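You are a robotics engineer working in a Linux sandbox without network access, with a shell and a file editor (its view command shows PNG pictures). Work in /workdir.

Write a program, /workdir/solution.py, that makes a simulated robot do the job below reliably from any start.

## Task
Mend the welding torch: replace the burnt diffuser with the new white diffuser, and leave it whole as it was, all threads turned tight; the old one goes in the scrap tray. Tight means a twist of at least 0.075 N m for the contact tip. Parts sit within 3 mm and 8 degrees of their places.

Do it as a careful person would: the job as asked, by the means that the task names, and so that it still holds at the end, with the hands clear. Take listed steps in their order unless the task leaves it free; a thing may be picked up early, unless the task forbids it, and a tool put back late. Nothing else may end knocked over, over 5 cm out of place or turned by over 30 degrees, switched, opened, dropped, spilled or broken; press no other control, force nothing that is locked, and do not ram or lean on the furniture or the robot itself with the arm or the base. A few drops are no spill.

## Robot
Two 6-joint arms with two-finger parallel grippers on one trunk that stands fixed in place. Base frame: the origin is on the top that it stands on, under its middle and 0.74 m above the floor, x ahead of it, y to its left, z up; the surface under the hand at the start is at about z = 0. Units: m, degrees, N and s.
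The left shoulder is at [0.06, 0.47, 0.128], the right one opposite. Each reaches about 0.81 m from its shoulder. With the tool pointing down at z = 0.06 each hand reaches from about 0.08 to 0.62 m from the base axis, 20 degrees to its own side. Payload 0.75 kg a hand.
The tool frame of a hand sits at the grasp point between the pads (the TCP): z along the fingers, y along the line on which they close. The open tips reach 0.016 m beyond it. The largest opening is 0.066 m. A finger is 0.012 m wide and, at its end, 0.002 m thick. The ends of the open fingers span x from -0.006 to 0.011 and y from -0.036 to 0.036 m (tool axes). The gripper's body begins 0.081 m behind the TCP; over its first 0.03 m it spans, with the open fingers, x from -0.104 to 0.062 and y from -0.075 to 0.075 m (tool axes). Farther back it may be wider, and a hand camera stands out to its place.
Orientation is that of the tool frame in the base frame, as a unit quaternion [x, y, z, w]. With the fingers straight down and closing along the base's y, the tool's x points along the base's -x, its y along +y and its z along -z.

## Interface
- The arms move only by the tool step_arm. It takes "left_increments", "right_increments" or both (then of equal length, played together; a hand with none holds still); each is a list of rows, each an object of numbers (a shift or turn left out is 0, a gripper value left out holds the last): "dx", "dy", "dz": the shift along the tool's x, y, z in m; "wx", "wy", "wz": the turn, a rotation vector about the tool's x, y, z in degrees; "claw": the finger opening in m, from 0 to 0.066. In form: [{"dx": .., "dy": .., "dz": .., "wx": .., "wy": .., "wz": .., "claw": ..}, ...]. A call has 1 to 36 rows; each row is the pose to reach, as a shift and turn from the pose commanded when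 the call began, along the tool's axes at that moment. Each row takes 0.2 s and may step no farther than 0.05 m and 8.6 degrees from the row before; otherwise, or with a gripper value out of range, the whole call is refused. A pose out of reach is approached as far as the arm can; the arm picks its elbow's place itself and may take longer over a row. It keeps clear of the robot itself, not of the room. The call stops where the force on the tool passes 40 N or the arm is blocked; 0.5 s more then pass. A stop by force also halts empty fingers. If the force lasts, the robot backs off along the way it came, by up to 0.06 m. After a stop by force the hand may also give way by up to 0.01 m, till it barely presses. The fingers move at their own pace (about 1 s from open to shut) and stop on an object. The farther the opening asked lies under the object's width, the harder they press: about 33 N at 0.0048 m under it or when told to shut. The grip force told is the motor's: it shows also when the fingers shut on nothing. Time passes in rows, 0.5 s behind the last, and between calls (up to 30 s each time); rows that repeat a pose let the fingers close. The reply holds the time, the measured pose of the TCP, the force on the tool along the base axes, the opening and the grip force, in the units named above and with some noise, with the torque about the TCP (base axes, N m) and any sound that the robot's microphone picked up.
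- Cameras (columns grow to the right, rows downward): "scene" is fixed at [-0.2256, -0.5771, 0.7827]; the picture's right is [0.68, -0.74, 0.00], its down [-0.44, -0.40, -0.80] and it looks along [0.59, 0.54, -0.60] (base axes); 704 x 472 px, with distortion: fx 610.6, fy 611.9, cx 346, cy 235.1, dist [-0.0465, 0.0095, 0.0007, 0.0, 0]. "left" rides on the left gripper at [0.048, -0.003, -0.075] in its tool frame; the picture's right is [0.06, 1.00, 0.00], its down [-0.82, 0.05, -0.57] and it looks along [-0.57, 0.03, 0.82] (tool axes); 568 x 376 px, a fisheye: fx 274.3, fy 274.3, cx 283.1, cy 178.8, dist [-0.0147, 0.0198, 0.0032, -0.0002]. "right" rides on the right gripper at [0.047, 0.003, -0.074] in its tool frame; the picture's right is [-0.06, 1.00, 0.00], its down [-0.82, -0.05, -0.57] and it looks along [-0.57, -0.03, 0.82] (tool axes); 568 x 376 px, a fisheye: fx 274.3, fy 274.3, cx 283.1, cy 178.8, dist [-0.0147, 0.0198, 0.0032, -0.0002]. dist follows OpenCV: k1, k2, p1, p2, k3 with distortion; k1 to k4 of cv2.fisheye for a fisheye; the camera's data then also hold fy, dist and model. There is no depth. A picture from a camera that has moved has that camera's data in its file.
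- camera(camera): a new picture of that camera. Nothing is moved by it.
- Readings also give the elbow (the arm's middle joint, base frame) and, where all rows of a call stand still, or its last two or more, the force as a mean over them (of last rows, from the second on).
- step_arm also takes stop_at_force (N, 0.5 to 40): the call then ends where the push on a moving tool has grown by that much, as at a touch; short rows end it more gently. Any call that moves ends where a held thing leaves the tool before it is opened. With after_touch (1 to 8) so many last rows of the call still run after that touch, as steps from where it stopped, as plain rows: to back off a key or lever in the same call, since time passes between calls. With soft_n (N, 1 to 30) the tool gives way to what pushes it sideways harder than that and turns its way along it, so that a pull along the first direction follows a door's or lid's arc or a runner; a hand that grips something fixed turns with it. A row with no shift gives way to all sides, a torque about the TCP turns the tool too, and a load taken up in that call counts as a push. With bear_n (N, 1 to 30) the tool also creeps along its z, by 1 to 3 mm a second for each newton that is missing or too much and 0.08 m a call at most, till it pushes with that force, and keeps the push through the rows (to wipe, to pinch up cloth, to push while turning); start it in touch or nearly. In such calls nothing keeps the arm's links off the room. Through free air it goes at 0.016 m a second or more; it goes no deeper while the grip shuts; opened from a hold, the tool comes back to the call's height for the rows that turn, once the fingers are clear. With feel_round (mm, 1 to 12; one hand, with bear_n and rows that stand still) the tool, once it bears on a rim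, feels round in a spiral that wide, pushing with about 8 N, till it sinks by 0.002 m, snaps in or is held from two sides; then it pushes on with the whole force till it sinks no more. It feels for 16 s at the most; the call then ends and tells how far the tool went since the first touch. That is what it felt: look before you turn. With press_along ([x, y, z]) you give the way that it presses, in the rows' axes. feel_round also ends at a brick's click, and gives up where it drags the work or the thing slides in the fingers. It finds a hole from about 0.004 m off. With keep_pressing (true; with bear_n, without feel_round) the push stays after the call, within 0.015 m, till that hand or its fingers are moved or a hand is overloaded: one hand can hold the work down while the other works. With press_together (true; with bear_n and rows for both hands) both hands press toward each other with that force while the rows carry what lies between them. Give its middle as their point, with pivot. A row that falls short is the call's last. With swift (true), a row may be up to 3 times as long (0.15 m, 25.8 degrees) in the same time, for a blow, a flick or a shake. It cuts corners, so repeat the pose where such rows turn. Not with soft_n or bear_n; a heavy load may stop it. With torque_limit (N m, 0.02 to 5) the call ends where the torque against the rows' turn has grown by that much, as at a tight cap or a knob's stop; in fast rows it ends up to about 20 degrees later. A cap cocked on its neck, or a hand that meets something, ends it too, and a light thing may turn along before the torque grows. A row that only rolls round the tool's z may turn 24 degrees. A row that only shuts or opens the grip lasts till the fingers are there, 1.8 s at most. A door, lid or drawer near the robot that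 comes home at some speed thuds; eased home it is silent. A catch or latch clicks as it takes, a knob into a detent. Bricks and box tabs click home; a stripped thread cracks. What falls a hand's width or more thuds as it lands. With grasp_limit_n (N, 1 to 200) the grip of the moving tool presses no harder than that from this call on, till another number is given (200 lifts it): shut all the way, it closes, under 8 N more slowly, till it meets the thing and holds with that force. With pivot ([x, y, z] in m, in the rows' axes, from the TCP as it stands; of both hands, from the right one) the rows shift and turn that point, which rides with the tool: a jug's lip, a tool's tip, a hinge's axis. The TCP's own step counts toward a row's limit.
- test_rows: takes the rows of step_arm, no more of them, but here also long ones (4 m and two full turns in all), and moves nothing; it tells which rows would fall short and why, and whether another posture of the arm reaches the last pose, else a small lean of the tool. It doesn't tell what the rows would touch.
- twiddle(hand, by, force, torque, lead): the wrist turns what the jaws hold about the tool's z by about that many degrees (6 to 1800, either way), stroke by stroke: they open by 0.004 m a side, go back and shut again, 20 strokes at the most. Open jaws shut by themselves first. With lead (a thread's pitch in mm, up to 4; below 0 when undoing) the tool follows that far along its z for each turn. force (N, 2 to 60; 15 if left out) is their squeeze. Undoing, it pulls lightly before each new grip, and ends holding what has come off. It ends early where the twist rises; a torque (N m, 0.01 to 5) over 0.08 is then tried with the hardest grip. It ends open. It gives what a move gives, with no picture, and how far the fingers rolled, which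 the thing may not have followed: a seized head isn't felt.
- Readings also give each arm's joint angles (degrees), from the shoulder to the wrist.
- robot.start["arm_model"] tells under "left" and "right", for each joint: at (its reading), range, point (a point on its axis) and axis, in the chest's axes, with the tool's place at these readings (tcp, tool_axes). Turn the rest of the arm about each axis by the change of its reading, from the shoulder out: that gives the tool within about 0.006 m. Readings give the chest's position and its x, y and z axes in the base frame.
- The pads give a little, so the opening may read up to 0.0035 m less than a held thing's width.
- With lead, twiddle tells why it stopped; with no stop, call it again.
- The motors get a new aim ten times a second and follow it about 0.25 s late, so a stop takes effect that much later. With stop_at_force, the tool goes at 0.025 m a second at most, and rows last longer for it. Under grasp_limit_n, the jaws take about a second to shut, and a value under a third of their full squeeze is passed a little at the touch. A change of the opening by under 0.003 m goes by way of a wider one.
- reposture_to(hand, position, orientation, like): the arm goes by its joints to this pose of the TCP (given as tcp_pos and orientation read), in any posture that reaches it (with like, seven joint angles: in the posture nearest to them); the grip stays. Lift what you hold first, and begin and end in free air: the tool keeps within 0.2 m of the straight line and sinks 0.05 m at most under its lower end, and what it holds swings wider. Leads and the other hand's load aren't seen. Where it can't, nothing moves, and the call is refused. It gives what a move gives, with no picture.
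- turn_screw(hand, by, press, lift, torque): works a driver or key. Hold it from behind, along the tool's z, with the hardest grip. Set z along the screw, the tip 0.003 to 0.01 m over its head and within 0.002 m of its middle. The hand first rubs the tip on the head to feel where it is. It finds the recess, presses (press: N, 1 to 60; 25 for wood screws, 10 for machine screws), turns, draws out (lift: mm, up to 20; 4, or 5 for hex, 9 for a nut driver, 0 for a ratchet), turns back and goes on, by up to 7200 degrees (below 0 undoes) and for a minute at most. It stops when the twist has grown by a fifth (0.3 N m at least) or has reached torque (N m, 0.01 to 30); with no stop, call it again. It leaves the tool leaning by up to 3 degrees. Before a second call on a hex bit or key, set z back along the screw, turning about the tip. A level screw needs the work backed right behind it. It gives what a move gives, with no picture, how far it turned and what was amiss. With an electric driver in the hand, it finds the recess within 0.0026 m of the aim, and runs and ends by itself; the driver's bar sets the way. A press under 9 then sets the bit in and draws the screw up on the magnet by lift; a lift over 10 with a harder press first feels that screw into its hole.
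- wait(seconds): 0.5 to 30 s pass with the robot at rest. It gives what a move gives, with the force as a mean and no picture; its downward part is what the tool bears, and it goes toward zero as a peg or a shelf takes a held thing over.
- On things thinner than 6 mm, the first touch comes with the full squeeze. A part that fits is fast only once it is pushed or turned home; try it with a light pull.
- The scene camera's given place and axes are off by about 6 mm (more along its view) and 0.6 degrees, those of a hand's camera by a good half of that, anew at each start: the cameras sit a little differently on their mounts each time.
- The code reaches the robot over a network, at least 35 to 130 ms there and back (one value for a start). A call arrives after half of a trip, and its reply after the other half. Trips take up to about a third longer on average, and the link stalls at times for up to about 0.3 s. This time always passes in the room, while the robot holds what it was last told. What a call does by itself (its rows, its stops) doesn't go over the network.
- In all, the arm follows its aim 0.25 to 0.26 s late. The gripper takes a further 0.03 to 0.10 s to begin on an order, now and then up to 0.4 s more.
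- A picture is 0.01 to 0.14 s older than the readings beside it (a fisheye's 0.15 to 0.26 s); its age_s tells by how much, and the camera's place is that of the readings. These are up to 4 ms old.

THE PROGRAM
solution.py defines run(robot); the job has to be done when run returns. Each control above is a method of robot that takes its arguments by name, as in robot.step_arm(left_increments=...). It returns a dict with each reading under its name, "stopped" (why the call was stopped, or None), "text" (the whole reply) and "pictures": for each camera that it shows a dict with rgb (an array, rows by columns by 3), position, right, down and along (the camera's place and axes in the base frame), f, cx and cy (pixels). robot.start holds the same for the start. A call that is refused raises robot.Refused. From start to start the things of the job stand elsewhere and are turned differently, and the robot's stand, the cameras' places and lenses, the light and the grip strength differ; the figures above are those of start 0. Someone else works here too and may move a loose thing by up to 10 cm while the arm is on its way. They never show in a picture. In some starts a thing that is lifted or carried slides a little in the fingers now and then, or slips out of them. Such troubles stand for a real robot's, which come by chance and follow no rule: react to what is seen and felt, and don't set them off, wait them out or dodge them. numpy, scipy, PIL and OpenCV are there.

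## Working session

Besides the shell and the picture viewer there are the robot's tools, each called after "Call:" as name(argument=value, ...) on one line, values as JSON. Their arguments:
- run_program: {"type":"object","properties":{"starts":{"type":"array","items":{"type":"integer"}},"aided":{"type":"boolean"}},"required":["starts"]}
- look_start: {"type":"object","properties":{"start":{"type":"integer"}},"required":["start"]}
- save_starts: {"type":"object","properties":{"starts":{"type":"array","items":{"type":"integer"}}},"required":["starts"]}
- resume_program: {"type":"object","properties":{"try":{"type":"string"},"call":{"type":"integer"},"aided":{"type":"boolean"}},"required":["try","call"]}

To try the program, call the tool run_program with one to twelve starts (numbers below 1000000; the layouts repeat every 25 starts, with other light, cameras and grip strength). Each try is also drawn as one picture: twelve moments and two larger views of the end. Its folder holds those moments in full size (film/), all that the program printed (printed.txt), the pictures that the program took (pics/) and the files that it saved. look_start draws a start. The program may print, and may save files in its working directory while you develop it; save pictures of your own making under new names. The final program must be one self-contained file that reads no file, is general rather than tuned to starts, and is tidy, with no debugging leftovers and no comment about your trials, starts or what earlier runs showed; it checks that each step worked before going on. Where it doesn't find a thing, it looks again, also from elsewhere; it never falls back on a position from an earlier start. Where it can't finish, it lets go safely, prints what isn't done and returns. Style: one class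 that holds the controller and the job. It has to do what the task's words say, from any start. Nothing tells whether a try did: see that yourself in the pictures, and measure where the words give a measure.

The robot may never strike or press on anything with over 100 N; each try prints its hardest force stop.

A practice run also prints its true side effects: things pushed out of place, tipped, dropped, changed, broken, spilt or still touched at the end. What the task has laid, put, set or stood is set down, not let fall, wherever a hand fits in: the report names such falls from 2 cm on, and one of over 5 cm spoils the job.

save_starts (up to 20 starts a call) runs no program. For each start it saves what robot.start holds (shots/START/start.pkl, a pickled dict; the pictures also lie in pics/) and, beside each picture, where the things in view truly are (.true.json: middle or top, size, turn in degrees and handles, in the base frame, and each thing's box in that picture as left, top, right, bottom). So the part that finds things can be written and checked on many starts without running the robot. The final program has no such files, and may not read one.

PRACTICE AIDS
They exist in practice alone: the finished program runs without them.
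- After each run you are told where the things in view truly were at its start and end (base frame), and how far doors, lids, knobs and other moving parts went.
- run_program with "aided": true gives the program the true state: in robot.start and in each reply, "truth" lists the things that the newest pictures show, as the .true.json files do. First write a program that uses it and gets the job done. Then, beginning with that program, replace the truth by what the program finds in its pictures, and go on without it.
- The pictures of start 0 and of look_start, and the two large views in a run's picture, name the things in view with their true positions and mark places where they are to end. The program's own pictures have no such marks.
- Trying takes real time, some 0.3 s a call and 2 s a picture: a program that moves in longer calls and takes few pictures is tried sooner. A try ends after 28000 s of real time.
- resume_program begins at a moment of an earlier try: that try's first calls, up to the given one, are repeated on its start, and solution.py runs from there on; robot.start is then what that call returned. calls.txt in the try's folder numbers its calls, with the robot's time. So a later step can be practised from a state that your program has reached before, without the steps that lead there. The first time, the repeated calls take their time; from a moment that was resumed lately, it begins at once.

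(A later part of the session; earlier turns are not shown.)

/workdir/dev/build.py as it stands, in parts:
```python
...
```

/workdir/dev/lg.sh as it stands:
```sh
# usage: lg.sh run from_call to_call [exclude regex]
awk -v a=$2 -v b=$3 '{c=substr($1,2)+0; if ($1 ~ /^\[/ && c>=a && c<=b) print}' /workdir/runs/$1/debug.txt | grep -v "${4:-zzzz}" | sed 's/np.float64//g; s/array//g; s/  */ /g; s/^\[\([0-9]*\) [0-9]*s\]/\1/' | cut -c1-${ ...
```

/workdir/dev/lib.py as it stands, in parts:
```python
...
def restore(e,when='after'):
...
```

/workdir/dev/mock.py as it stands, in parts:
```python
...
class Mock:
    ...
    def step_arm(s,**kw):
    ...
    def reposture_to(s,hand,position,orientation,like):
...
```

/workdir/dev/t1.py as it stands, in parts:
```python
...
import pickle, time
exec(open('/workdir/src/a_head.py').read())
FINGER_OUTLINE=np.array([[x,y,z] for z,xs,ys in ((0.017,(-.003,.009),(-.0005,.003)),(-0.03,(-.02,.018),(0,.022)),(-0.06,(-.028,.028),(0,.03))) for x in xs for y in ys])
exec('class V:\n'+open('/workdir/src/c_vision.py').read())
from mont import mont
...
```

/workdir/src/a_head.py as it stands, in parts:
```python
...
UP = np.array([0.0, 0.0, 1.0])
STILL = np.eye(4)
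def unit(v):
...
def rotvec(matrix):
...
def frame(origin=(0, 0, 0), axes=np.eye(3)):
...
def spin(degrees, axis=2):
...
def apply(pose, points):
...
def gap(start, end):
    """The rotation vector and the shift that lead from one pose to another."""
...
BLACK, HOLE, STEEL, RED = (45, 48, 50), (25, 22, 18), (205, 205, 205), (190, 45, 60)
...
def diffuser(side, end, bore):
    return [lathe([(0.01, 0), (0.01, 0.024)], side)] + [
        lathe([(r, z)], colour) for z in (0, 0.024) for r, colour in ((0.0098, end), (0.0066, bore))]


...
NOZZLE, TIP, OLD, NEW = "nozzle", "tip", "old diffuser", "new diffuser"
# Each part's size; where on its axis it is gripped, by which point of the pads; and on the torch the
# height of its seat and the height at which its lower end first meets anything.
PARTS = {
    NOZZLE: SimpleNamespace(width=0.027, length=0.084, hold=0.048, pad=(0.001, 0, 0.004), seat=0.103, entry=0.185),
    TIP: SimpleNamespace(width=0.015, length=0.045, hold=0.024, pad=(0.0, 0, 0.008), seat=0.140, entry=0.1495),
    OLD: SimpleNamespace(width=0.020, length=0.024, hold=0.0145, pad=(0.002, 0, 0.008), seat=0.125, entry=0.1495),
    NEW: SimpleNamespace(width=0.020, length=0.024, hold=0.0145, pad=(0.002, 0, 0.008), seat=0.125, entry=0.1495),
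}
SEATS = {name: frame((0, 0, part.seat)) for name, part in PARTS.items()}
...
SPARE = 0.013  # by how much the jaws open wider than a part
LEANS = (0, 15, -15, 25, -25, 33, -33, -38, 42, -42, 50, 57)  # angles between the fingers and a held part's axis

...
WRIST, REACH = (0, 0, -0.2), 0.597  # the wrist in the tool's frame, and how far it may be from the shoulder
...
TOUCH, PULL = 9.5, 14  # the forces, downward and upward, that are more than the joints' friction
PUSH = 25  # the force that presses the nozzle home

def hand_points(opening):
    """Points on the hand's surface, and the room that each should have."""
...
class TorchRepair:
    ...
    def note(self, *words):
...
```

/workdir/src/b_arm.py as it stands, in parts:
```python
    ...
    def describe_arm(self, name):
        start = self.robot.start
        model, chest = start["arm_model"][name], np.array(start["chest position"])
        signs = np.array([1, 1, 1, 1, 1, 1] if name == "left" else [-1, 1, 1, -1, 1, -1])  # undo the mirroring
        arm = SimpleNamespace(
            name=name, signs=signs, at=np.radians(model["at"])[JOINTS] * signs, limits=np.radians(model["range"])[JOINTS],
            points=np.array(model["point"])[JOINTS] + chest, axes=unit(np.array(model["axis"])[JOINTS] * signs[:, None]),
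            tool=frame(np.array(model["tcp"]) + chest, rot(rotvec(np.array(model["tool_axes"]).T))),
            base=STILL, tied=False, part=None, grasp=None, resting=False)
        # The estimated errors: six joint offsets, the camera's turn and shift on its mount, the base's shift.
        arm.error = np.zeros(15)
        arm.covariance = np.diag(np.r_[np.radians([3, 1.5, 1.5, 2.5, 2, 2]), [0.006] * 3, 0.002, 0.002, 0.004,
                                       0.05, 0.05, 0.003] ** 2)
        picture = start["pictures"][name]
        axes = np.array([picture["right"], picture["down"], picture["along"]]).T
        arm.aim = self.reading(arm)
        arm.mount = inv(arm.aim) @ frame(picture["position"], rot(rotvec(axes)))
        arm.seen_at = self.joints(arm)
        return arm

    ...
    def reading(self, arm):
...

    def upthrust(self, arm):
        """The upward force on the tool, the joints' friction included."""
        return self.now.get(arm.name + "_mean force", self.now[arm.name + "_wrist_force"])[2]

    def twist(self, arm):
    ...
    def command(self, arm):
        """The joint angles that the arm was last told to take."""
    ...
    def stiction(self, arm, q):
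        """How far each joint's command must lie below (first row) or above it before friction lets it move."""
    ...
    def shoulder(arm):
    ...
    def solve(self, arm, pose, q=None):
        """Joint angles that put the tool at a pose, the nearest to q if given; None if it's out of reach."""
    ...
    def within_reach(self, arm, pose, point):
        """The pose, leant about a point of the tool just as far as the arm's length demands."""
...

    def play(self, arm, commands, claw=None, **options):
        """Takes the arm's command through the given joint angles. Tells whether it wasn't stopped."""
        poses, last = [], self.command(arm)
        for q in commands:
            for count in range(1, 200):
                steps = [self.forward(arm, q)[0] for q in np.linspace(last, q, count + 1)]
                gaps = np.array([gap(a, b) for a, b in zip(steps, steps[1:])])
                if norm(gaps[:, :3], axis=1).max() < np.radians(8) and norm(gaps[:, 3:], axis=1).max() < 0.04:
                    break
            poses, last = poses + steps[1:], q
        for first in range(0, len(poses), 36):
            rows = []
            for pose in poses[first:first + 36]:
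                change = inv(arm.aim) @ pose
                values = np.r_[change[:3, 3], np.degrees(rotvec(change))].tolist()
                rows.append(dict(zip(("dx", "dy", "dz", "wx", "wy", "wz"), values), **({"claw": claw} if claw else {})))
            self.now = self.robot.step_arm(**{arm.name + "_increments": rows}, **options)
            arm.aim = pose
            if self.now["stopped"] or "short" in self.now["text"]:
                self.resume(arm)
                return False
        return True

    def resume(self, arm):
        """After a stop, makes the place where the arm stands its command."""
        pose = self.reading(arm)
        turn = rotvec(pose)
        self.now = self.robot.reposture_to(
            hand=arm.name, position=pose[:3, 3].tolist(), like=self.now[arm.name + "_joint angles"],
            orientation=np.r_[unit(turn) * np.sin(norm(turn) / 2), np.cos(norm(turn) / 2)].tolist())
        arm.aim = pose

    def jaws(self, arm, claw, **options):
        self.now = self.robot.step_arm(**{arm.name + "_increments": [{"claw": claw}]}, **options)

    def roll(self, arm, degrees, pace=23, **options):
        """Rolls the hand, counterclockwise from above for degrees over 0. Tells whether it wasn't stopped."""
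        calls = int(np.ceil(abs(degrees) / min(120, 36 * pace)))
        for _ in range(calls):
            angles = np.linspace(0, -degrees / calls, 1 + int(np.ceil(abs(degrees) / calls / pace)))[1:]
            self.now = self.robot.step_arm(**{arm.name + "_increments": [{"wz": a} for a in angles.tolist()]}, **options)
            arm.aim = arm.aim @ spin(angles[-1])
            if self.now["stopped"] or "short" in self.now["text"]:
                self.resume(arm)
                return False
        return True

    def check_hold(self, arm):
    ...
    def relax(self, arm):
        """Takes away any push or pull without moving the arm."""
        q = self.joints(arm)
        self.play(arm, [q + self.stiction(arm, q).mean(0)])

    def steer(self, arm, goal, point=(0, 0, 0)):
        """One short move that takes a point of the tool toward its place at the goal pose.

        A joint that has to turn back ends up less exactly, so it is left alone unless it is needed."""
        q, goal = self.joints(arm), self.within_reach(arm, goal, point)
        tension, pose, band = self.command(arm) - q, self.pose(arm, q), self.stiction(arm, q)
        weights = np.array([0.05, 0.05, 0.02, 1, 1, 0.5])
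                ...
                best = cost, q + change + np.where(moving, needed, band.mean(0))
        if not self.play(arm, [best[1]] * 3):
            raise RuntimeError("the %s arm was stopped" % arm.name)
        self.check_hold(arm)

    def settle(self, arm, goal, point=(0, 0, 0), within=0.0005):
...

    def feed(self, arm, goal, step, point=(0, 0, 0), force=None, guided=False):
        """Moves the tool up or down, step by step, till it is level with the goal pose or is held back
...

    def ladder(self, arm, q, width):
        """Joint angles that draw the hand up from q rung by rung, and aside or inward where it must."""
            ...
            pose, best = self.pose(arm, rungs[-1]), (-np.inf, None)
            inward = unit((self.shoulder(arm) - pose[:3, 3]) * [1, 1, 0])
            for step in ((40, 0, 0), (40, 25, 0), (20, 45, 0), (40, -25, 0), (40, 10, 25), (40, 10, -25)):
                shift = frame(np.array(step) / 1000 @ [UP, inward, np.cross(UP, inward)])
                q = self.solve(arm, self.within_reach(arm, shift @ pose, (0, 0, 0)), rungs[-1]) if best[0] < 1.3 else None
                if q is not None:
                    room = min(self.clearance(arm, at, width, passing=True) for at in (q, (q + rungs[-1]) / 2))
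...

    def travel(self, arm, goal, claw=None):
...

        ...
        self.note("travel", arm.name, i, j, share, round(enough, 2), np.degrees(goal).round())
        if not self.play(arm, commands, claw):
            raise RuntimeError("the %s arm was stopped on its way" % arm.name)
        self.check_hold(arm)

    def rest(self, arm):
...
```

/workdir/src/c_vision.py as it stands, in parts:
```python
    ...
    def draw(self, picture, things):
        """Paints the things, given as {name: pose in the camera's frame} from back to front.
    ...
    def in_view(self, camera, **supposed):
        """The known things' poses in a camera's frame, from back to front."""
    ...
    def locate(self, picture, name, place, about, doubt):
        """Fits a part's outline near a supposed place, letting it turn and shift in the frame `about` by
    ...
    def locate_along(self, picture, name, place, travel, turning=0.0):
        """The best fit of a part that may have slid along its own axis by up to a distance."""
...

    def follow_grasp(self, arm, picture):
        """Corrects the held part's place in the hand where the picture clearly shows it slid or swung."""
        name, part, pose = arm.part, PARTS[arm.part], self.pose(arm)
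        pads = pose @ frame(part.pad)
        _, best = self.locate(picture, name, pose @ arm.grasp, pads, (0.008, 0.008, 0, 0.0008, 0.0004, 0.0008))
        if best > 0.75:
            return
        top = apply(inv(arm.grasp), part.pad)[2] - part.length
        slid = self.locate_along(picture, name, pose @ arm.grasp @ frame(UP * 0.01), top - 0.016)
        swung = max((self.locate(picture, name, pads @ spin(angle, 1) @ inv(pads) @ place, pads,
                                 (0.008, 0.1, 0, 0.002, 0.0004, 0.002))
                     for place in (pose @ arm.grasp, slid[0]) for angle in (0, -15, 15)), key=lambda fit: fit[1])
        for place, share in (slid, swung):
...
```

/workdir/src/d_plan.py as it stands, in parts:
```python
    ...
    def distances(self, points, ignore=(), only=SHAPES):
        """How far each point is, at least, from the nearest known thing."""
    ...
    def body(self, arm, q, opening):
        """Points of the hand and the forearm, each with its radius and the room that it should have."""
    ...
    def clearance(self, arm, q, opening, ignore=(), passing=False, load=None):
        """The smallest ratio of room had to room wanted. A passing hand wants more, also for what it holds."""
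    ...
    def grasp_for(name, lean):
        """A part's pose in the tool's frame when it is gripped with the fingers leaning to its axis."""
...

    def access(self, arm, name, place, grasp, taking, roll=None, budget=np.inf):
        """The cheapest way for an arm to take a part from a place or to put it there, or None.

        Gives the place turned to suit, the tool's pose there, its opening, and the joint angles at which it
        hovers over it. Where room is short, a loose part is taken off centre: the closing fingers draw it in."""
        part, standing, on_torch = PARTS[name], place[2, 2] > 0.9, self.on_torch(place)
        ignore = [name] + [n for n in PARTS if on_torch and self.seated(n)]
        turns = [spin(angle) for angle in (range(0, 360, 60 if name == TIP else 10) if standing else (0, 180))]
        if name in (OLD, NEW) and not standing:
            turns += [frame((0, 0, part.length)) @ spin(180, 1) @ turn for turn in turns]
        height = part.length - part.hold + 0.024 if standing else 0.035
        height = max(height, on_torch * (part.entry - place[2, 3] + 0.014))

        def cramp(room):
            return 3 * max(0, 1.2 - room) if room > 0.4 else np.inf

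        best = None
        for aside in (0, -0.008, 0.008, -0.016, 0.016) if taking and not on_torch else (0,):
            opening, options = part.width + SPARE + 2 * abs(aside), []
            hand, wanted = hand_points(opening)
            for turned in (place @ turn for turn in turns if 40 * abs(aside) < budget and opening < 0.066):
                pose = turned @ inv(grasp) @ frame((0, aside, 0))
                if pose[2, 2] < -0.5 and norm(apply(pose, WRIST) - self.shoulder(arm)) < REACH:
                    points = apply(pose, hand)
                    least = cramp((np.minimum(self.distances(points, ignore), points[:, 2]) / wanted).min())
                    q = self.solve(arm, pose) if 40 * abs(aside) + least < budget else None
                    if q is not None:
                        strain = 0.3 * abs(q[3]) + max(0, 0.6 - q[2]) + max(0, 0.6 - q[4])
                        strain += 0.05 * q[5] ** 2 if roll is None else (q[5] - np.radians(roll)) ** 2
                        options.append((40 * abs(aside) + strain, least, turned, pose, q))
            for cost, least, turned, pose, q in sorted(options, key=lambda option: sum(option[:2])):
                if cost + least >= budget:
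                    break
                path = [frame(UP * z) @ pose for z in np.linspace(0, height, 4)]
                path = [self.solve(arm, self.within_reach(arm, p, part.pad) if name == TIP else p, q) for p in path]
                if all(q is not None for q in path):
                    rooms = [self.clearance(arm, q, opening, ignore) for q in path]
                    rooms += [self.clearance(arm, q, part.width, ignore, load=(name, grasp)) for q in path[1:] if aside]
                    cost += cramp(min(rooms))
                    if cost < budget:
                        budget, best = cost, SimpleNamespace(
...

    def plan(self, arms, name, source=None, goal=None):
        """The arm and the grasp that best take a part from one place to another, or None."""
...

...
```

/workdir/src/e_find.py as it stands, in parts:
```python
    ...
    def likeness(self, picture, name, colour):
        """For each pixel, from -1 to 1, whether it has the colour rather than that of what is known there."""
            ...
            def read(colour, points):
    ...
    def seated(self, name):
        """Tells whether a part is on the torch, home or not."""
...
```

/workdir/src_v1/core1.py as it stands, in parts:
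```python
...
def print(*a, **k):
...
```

```bash
cd /workdir && sed -n '90,120p' dev/mock.py; cat > dev/t9.py <<'E'
import sys; sys.argv=['x']
exec(open('dev/mock.py').read().split("if __name__")[0])
m=Mock(2); v=m.v
print({k:(p[:3,3]*1e3).round() for k,p in v.places.items()}, np.degrees(rotvec(v.places['leaflet'])), [v.shoulder(a) for a in v.arms])
for strip in (0,1):
  if strip: del v.places[NOZZLE]
  for arm in v.arms:
    for spare in (.013,.008):
      res=[]
      for lean in LEANS:
        for h in range(0,360,10):
            pose=v.places[NEW]@spin(h)@inv(v.grasp_for(NEW,lean)); q=v.solve(arm,pose)
            if q is None: continue
            c=v.clearance(arm,q,.02+spare,[NEW])
            up=min(v.clearance(arm,qq,.02+spare,[NEW]) if qq is not None else -9 for qq in [v.solve(arm,frame(UP*z)@pose,q) for z in (.012,.024,.034)])
            back=min(v.clearance(arm,qq,.02+spare,[NEW]) if qq is not None else -9 for qq in [v.solve(arm,pose@frame(-UP*z),q) for z in (.012,.024,.04)])
            res.append((round(c,2),round(up,2),round(back,2),lean,h))
      print(strip,arm.name,spare,sorted(res)[::-1][:4])
E
python3 dev/t9.py | sed 's/np.float64//g'
```

```text
    for i in [int(a) for a in sys.argv[1:] if a!='-v']:
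        m=Mock(i); v=Sim(m); v.lines=[]; v.quiet=not verbose; t=time.time(); end='ok'
        try:
            with contextlib.redirect_stdout(sys.stdout if verbose else io.StringIO()): v.run()
        except SystemExit: end='exit'
        except Exception as e: end=traceback.format_exc()[-900:] if verbose or not isinstance(e,RuntimeError) else repr(e)
        print(i,end,v.undone(),f'sim {m.t:.0f}s calls {m.calls} pics {m.pics} cpu {time.time()-t:.0f} worst {m.worst:.2f}',m.worst_at[2] if m.worst<1 else '','|',';'.join(dict.fromkeys(re.sub(r'carry (...)\w*( diffuser)? (.)\w* (\S+ \S+) .*',r'\1 \3 \4',l) for l in v.lines if not verbose)),flush=True)
{'base': array([0., 0., 0.]), 'torch': array([0., 0., 0.]), 'tray': array([ -50., -240.,    0.]), 'leaflet': array([117.,  60.,   0.]), 'nozzle': array([  0.,   0., 103.]), 'tip': array([  0.,   0., 140.]), 'old diffuser': array([  0.,   0., 125.]), 'new diffuser': array([ 25., -13.,   8.])} [ 0.  0. -1.] [array([-0.25  ,  0.3201,  0.128 ]), array([-0.25  , -0.6199,  0.128 ])]
0 left 0.013 [((0.37), (-1.37), (0.08), 57, 240), ((0.09), (-1.6), (0.14), -42, 60), ((-0.01), (-1.97), (0.77), 57, 250), ((-0.15), (-2.36), (0.46), -42, 70)]
0 left 0.008 [((0.37), (-0.77), (0.08), 57, 240), ((0.09), (-1.2), (0.14), -42, 60), ((-0.01), (-1.48), (0.77), 57, 250), ((-0.15), (-1.92), (0.46), -42, 70)]
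0 right 0.013 [((-0.62), (-1.15), (-2.06), -33, 210), ((-0.72), -9, (-1.51), 25, 40), ((-0.72), -9, (-1.66), -25, 220), ((-0.73), (-1.87), (-2.01), -33, 220)]
0 right 0.008 [((-0.66), (-1.64), (-2.18), -38, 220), ((-0.72), -9, (-2.2), 25, 40), ((-0.72), -9, (-2.35), -25, 220), ((-0.73), (-1.68), (-1.55), -33, 220)]
1 left 0.013 [((0.43), (-1.37), (0.08), 57, 240), ((0.36), (-1.97), (1.08), 57, 250), ((0.12), (-2.36), (0.72), -42, 70), ((0.09), (-1.6), (0.14), -42, 60)]
1 left 0.008 [((0.43), (-0.77), (0.08), 57, 240), ((0.36), (-1.48), (1.08), 57, 250), ((0.12), (-1.92), (0.72), -42, 70), ((0.09), (-1.2), (0.14), -42, 60)]
1 right 0.013 [((-0.42), (-1.52), (-2.0), 33, 30), ((-0.44), (-1.65), (-1.99), 33, 40), ((-0.46), (-1.58), (-2.05), -25, 230), ((-0.46), (-1.69), (-2.3), 33, 50)]
1 right 0.008 [((-0.37), (-1.68), (-1.55), -33, 220), ((-0.42), (-1.55), (-1.72), 33, 30), ((-0.44), (-1.63), (-1.6), 33, 40), ((-0.46), (-1.23), (-2.49), -25, 230)]
```

View /workdir/shots/2/pics/000_scene.png

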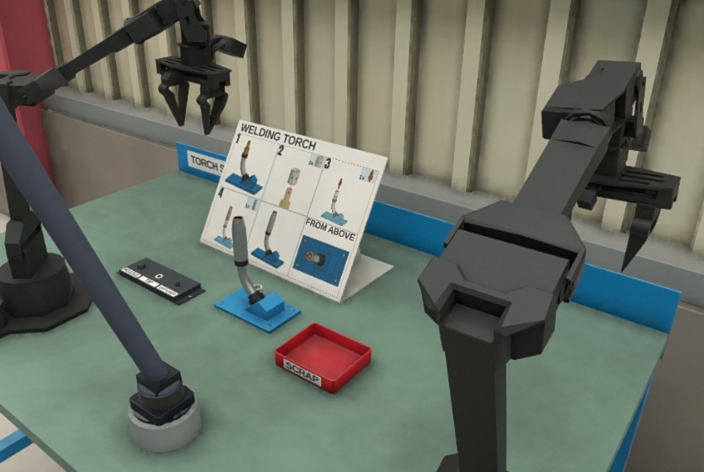

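```bash
cd /workdir && cat > dev/t9.py <<'E'
import sys; sys.argv=['x']
exec(open('dev/mock.py').read().split("if __name__")[0])
m=Mock(2); v=m.v; del v.places[NOZZLE]
arm=v.arms[0]
res=[]
for lean in (25,33,42,50,57,64,-25,-33,-38,-42,-50):
  for h in range(0,360,5):
    for aside in (0,-.004,.004):
      pose=v.places[NEW]@spin(h)@inv(v.grasp_for(NEW,lean))@frame((0,aside,0)); q=v.solve(arm,pose)
      if q is None: continue
      w=.033+2*abs(aside)
      pts,rad,room=v.body(arm,q,w); best=(9,)
      for n in list(v.places)+['table']:
          if n==NEW: continue
          d=pts[:,2] if n=='table' else v.distances(pts,only=[n]); r=(d-rad)/room; k=r.argmin()
          if r[k]<best[0]: best=(round(r[k],2),n,(apply(inv(pose),pts[k])*1e3).round(),(pts[k]*1e3).round())
      back=min(v.clearance(arm,qq,w,[NEW]) if qq is not None else -9 for qq in [v.solve(arm,pose@frame(-UP*z),q) for z in (.012,.024,.04)])
      res.append((best[0],round(back,2),lean,h,aside,best[1:]))
for r in sorted(res,key=lambda r:-min(r[:2]))[:10]: print(r)
E
python3 dev/t9.py | sed 's/np.float64//g; s/array//g'
```

```text
((0.61), (0.88), 57, 245, -0.004, ('tip', ([-104.,  -27.,  -81.]), ([  4.,  15., 160.])))
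((0.58), (0.74), 64, 250, -0.004, ('table', ([ 62., -30., -81.]), ([29., 99.,  8.])))
((0.58), (0.99), 64, 255, 0, ('table', ([ 62., -30., -81.]), ([24., 97.,  8.])))
((0.58), (0.99), 64, 255, -0.004, ('table', ([ 62., -30., -81.]), ([20., 98.,  8.])))
((0.58), (0.91), 64, 255, 0.004, ('table', ([ 62., -30., -81.]), ([27., 96.,  8.])))
((0.58), (0.99), 64, 260, 0, ('table', ([ 62.,  30., -81.]), ([73., 86.,  8.])))
((0.58), (0.99), 64, 260, -0.004, ('table', ([ 62., -30., -81.]), ([10., 98.,  8.])))
((0.58), (0.99), 64, 260, 0.004, ('table', ([ 62.,  30., -81.]), ([77., 86.,  8.])))
((0.58), (0.99), 64, 265, 0, ('table', ([ 62., -30., -81.]), ([ 4., 96.,  8.])))
((0.58), (0.99), 64, 265, -0.004, ('table', ([ 62., -30., -81.]), ([ 0., 96.,  8.])))
```

```bash
cd /workdir && cat > dev/t3.py <<'E'
exec(open('dev/lib.py').read())
def iou(v,pic,place):
    numbers,drawn=v.draw(pic,v.in_view(pic['camera'],tray=place))
    exp=np.array([d.name=='tray' for d in drawn])[numbers]&~pic['hidden']
    red=v.likeness(pic,'tray',RED)>0
    return (exp&red).sum()/(exp|red).sum()
for r in (1,3,7,11,12,13):
    L=pickle.load(open(f'runs/022_start{r}/log.pkl','rb'))
    last=None; n=0
    for i,e in enumerate(L):
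        v,arm,pic=restore(e,'after'); v.quiet=True
        if 'tray' in v.places: last=v.places['tray']
        p=v.pose(arm)[:3,3]
        if last is not None and norm((p-last[:3,3])[:2])<0.05 and p[2]<0.12 and arm.part and n<3:
            n+=1; print(r,i,*['%.2f'%iou(v,pic,frame((*sh,0))@last) for sh in ((0,0),(.01,0),(0,.01),(.03,0),(-.03,0),(0,.03),(0,-.03),(.05,0),(-.05,0),(0,.05),(0,-.05))])
E
python3 dev/t3.py | cut -c1-150
```

```text
1 15 0.86 0.74 0.80 0.54 0.78 0.64 0.68 0.36 0.60 0.48 0.58
1 16 0.98 0.85 0.89 0.62 0.67 0.69 0.75 0.42 0.51 0.48 0.64
3 14 0.92 0.81 0.84 0.63 0.73 0.69 0.75 0.45 0.57 0.52 0.67
7 17 0.93 0.81 0.93 0.60 0.59 0.93 0.80 0.45 0.41 0.89 0.59
7 19 0.95 0.84 0.95 0.62 0.57 0.93 0.81 0.47 0.39 0.89 0.61
7 21 0.94 0.84 0.94 0.62 0.57 0.93 0.79 0.46 0.39 0.90 0.57
11 14 0.80 0.82 0.75 0.71 0.53 0.53 0.75 0.51 0.37 0.31 0.74
11 16 0.96 0.85 0.91 0.60 0.55 0.74 0.93 0.43 0.36 0.46 0.90
11 18 0.96 0.84 0.91 0.60 0.55 0.74 0.93 0.43 0.36 0.46 0.91
12 17 0.93 0.93 0.80 0.88 0.88 0.60 0.68 0.60 0.73 0.45 0.52
12 19 0.95 0.95 0.82 0.86 0.92 0.62 0.67 0.56 0.78 0.47 0.50
12 21 0.95 0.95 0.82 0.86 0.91 0.62 0.67 0.56 0.78 0.47 0.51
13 14 0.93 0.81 0.93 0.60 0.59 0.91 0.82 0.45 0.41 0.86 0.64
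13 16 0.93 0.83 0.93 0.61 0.57 0.92 0.85 0.44 0.40 0.87 0.62
13 18 0.92 0.83 0.92 0.61 0.57 0.91 0.83 0.44 0.40 0.87 0.59
```

```bash
cd /workdir && grep -n "lying\|standing else" src_v1/*.py src/*.py | cut -c1-220; grep -n "carry\|trouble\|spotted new\|Error" runs/013_start4/debug.txt | cut -c1-150 | head
```

```text
src_v1/d_plan.py:52:        turns = [spin(angle) for angle in (range(0, 360, 60 if name == TIP else 10) if standing else (0, 180))]
src_v1/d_plan.py:55:        height = part.length - part.hold + 0.024 if standing else 0.035
src_v1/e_find.py:112:            lying = frame((-part.length / 2, 0, part.width / 2)) @ spin(90, 1) @ spin(90)
src_v1/e_find.py:113:            for posture in (lying,) if name == TIP else (STILL, lying):
src_v1/e_find.py:116:                    doubt = (0, 0, 0.25 * (posture is lying), 0.0025, 0.0025, 0.0003)
src/d_plan.py:53:        turns = [spin(angle) for angle in (range(0, 360, 60 if name == TIP else 10) if standing else (0, 180))]
src/d_plan.py:56:        height = part.length - part.hold + 0.024 if standing else 0.035
src/e_find.py:109:            lying = frame((-part.length / 2, 0, part.width / 2)) @ spin(90, 1) @ spin(90)
src/e_find.py:110:            for posture in (lying,) if name == TIP else (STILL, lying):
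src/e_find.py:113:                    doubt = (0, 0, 0.25 * (posture is lying), 0.0025, 0.0025, 0.0003)
32:[10 15s] spotted new diffuser 0.72 [-10.1  75.5  10. ] [ 0.17 -0.99  0.  ]
51:[23 45s] trouble there is no way to take the nozzle off
57:[28 66s] trouble there is no way to take the nozzle off
59:[28 66s] trouble there is no way to take the nozzle off
61:[28 66s] trouble there is no way to take the nozzle off
63:[28 66s] trouble there is no way to take the nozzle off
```

```bash
cd /workdir && rm -rf src_v2 && cp -r src src_v2 && python3 - <<'E'
import re
def sub(path, pairs):
    s=open(path).read()
    for a,b in pairs:
        assert s.count(a)==1,(path,s.count(a),a[:60])
        s=s.replace(a,b)
    open(path,'w').write(s)

sub('src/a_head.py',[
("for r, colour in ((0.0098, end), (0.0066, bore))]","for r, colour in ((0.01, end), (0.007, bore))]"),
("# height of its seat and the height at which its lower end first meets anything.","# height of its seat and the height from which it is lowered."),
("seat=0.103, entry=0.185)","seat=0.103, entry=0.21)"),
("seat=0.140, entry=0.1495)","seat=0.140, entry=0.17)"),
("""    OLD: SimpleNamespace(width=0.020, length=0.024, hold=0.0145, pad=(0.002, 0, 0.008), seat=0.125, entry=0.1495),
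    NEW: SimpleNamespace(width=0.020, length=0.024, hold=0.0145, pad=(0.002, 0, 0.008), seat=0.125, entry=0.1495),
""","""    OLD: SimpleNamespace(width=0.020, length=0.024, hold=0.0145, pad=(0.002, 0, 0.008), seat=0.125, entry=0.165),
    NEW: SimpleNamespace(width=0.020, length=0.024, hold=0.0145, pad=(0.002, 0, 0.008), seat=0.125, entry=0.165),
"""),
("-42, 50, 57)","-42, 50, 57, 64)"),
("base=STILL, tied=False, part=None, grasp=None, resting=False)","base=STILL, tied=False, part=None, grasp=None, resting=False, way_out=UP)") if False else ("LEANS = (0,","LEANS = (0,"),
])

sub('src/b_arm.py',[
("base=STILL, tied=False, part=None, grasp=None, resting=False)","base=STILL, tied=False, part=None, grasp=None, resting=False, way_out=UP)") ,
]) if 'base=STILL, tied=False' in open('src/b_arm.py').read() else sub('src/a_head.py',[("base=STILL, tied=False, part=None, grasp=None, resting=False)","base=STILL, tied=False, part=None, grasp=None, resting=False, way_out=UP)")])

sub('src/b_arm.py',[
('''    def upthrust(self, arm):
        """The upward force on the tool, the joints' friction included."""
        return self.now.get(arm.name + "_mean force", self.now[arm.name + "_wrist_force"])[2]
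''','''    def force(self, arm):
        """The force on the tool in the torch's frame, the joints' friction included."""
        return arm.base[:3, :3] @ self.now.get(arm.name + "_mean force", self.now[arm.name + "_wrist_force"])
'''),
('''            arm.aim = pose
            if self.now["stopped"] or "short" in self.now["text"]:
                self.resume(arm)
                return False
        return True

    def resume(self, arm):
        """After a stop, makes the place where the arm stands its command."""
        pose = self.reading(arm)
        turn = rotvec(pose)
        self.now = self.robot.reposture_to(
            hand=arm.name, position=pose[:3, 3].tolist(), like=self.now[arm.name + "_joint angles"],
            orientation=np.r_[unit(turn) * np.sin(norm(turn) / 2), np.cos(norm(turn) / 2)].tolist())
        arm.aim = pose
''','''            arm.aim = pose
            if self.stopped():
                return False
        return True

    def stopped(self):
        """Tells whether the last move ended early, and if so takes up the arms' commands anew."""
        ended = bool(self.now["stopped"]) or "short" in self.now["text"]
        if ended:
            self.hold_still()
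        return ended

    def hold_still(self):
        """Makes the place where each arm stands its command."""
        for arm in sorted(self.arms, key=lambda arm: arm.resting):
            arm.aim = self.reading(arm)
            turn = rotvec(arm.aim)
            self.now = self.robot.reposture_to(
                hand=arm.name, position=arm.aim[:3, 3].tolist(), like=self.now[arm.name + "_joint angles"],
                orientation=np.r_[unit(turn) * np.sin(norm(turn) / 2), np.cos(norm(turn) / 2)].tolist())
'''),
('''            arm.aim = arm.aim @ spin(angles[-1])
            if self.now["stopped"] or "short" in self.now["text"]:
                self.resume(arm)
                return False
''','''            arm.aim = arm.aim @ spin(angles[-1])
            if self.stopped():
                return False
'''),
('''        if not self.play(arm, [best[1]] * 3):
            raise RuntimeError("the %s arm was stopped" % arm.name)
        self.check_hold(arm)
''','''        self.drive(arm, [best[1]] * 3)
'''),
('''        if not self.play(arm, commands, claw):
            raise RuntimeError("the %s arm was stopped on its way" % arm.name)
        self.check_hold(arm)
''','''        arm.way_out = UP
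        self.drive(arm, commands, claw)
'''),
('''    def play(self, arm, commands, claw=None, **options):
        """Takes the arm's command through the given joint angles. Tells whether it wasn't stopped."""
''','''    def drive(self, arm, commands, claw=None):
        """Takes the arm's command through the given joint angles."""
'''),
('''            self.now = self.robot.step_arm(**{arm.name + "_increments": rows}, **options)
            arm.aim = pose
            if self.stopped():
                return False
        return True
''','''            self.now = self.robot.step_arm(**{arm.name + "_increments": rows})
            arm.aim = pose
            if self.stopped():
                raise RuntimeError("the %s arm was stopped" % arm.name)
        self.check_hold(arm)
'''),
("self.play(arm, [q + self.stiction(arm, q).mean(0)])","self.drive(arm, [q + self.stiction(arm, q).mean(0)])"),
('''    def jaws(self, arm, claw, **options):
        self.now = self.robot.step_arm(**{arm.name + "_increments": [{"claw": claw}]}, **options)
''','''    def jaws(self, arm, claw):
        self.now = self.robot.step_arm(**{arm.name + "_increments": [{"claw": claw}]})
        self.stopped()
'''),
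('''            inward = unit((self.shoulder(arm) - pose[:3, 3]) * [1, 1, 0])
            for step in ((40, 0, 0), (40, 25, 0), (20, 45, 0), (40, -25, 0), (40, 10, 25), (40, 10, -25)):
                shift = frame(np.array(step) / 1000 @ [UP, inward, np.cross(UP, inward)])
                q = self.solve(arm, self.within_reach(arm, shift @ pose, (0, 0, 0)), rungs[-1]) if best[0] < 1.3 else None
''','''            inward = unit((self.shoulder(arm) - pose[:3, 3]) * [1, 1, 0])
            steps = np.array([(40, 0, 0), (40, 25, 0), (20, 45, 0), (40, -25, 0), (40, 10, 25), (40, 10, -25)]) / 1000
            for step in (*steps @ [UP, inward, np.cross(UP, inward)], 0.01 * UP - 0.03 * pose[:3, 2]):
                q = self.solve(arm, self.within_reach(arm, frame(step) @ pose, (0, 0, 0)), rungs[-1]) if best[0] < 1.3 else None
'''),
])
s=open('src/b_arm.py').read()
a=s.index('    def feed('); b=s.index('    def ladder(')
s=s[:a]+'''    def feed(self, arm, goal, step, point=(0, 0, 0), force=None):
        """Moves the tool by the step, again and again, till it is abreast of the goal pose, something snaps
        home or the tool is held back with the given force. Gives the distance left."""
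        way, stalls = unit(step), 0
        force = force or (PULL if way[2] > 0 else TOUCH) + SIDE_FRICTION * norm(way[:2])
        left = (apply(goal, point) - apply(self.pose(arm), point)) @ way
        for _ in range(80):
            if left < 0.001:
                break
            stride, before = min(norm(step), left), left
            self.steer(arm, frame(way * (stride - left)) @ goal, point)
            left = (apply(goal, point) - apply(self.pose(arm), point)) @ way
            stalls = stalls + 1 if before - left < 0.6 * stride else 0
            self.note("   feed", (np.array([stride * np.sign(way[2]), before - left, left]) * 1e3).round(1),
                      (gap(self.pose(arm) @ frame(point), goal @ frame(point))[3:5] * 1e3).round(1),
                      self.now.get(arm.name + "_mean force"))
            if "snap" in self.now["text"] or stalls and -self.force(arm) @ way > force or stalls > 14:
                break
        return left

'''+s[b:]
open('src/b_arm.py','w').write(s)
sub('src/a_head.py',[("PUSH = 25 ","SIDE_FRICTION = 12  # how much more of it there is sideways\nPUSH = 25 ")])

s=open('src/c_vision.py').read()
a=s.index('    def follow_grasp(')
s=s[:a]+'''    def follow_grasp(self, arm, picture):
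        """Corrects the held part's place in the hand where the picture clearly shows that it has slid."""
        name, pose = arm.part, self.pose(arm)
        place = pose @ arm.grasp
        _, kept = self.locate(picture, name, place, place, (0.008, 0.008, 0, 0.0008, 0.0008, 0.0008))
        if kept < 0.7:
            overhang = PARTS[name].length - apply(inv(arm.grasp), PARTS[name].pad)[2]
            slid, share = self.locate_along(picture, name, place, -overhang)
            if share > max(0.7, kept + 0.25):
                arm.grasp = inv(pose) @ slid
                self.note("GRASP changed", name, round(share, 2), round(kept, 2), (arm.grasp[:3, 3] * 1e3).round(1))
'''
open('src/c_vision.py','w').write(s)

s=open('src/d_plan.py').read()
a=s.index('    def access('); b=s.index('    def plan(')
s=s[:a]+'''    def access(self, arm, name, place, grasp, taking, roll=None, budget=np.inf):
        """The cheapest way for an arm to take a part from a place or to put it there, or None.

        Gives the place turned to suit, the tool's pose there, its opening, the shift that takes it away
        and its joint angles after that shift. Where room is short, a loose part is taken off centre, so
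        that the closing fingers draw it in, or is drawn away along the fingers rather than straight up."""
        part, standing, on_torch = PARTS[name], place[2, 2] > 0.9, self.on_torch(place)
        loose, ignore = taking and not on_torch, [name] + [n for n in PARTS if on_torch and self.seated(n)]
        turns = [spin(angle) for angle in (range(0, 360, 60 if name == TIP else 10) if standing else (90, 270))]
        if name in (OLD, NEW) and not standing:
            turns += [frame((0, 0, part.length)) @ spin(180, 1) @ turn for turn in turns]
        off_table = frame(UP * (0 if standing else 0.0195 - part.pad[2] - part.width / 2))
        height = part.length - part.hold + 0.024 if standing else 0.035
        height = max(height, on_torch * (part.entry - place[2, 3]))

        def cramp(room):
            return 3 * max(0, 1.2 - room) if room > 0.4 else np.inf

        best = None
        for aside in (0, -0.004, 0.004, -0.009, 0.009, -0.016, 0.016) if loose else (0,):
            opening, options = part.width + SPARE + 2 * abs(aside), []
            hand, wanted = hand_points(opening)
            for turned in (place @ turn for turn in turns if 40 * abs(aside) < budget and opening < 0.066):
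                pose = off_table @ turned @ inv(grasp) @ frame((0, aside, 0))
                if pose[2, 2] < -0.4 and norm(apply(pose, WRIST) - self.shoulder(arm)) < REACH:
                    points = apply(pose, hand)
                    least = cramp((np.minimum(self.distances(points, ignore), points[:, 2]) / wanted).min())
                    q = self.solve(arm, pose) if 40 * abs(aside) + least < budget else None
                    if q is not None:
                        strain = 40 * abs(aside) + 0.3 * abs(q[3]) + max(0, 0.6 - q[2]) + max(0, 0.6 - q[4])
                        strain += 0.05 * q[5] ** 2 if roll is None else (q[5] - np.radians(roll)) ** 2
                        options.append((strain, least, turned, pose, q, UP * height))
                        options += [(strain + 0.6, least, turned, pose, q, -0.06 * pose[:3, 2])] * loose
            for cost, least, turned, pose, q, away in sorted(options, key=lambda option: sum(option[:2])):
                if cost + least >= budget:
                    break
                path = [frame(away * share) @ pose for share in np.linspace(0, 1, 5)]
                path = [self.solve(arm, self.within_reach(arm, p, part.pad) if name == TIP else p, q) for p in path]
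                if all(q is not None for q in path):
                    rooms = [self.clearance(arm, q, opening, ignore) for q in path]
                    rooms += [self.clearance(arm, q, part.width, ignore, load=(name, grasp)) for q in path[1:] if loose]
                    cost += cramp(min(rooms))
                    if cost < budget:
                        budget, best = cost, SimpleNamespace(
                            cost=cost, place=turned, pose=pose, opening=opening, away=away, hover=path[-1])
        return best

'''+s[b:]
open('src/d_plan.py','w').write(s)
E
grep -n "way_out" src/*.py | head -3; sed -n '/def spot/,/def note_place/p' src/e_find.py | head -5
```

```text
src/b_arm.py:11:            base=STILL, tied=False, part=None, grasp=None, resting=False, way_out=UP)
src/b_arm.py:276:        arm.way_out = UP
    def spot(self, picture, name, near, radius):
        """Notes a thing's place if the picture shows it. Tells whether it does."""
        if name == "leaflet":
            options = [self.search(picture, name, near, radius)[0][::-1]]
        elif name == "tray":
```

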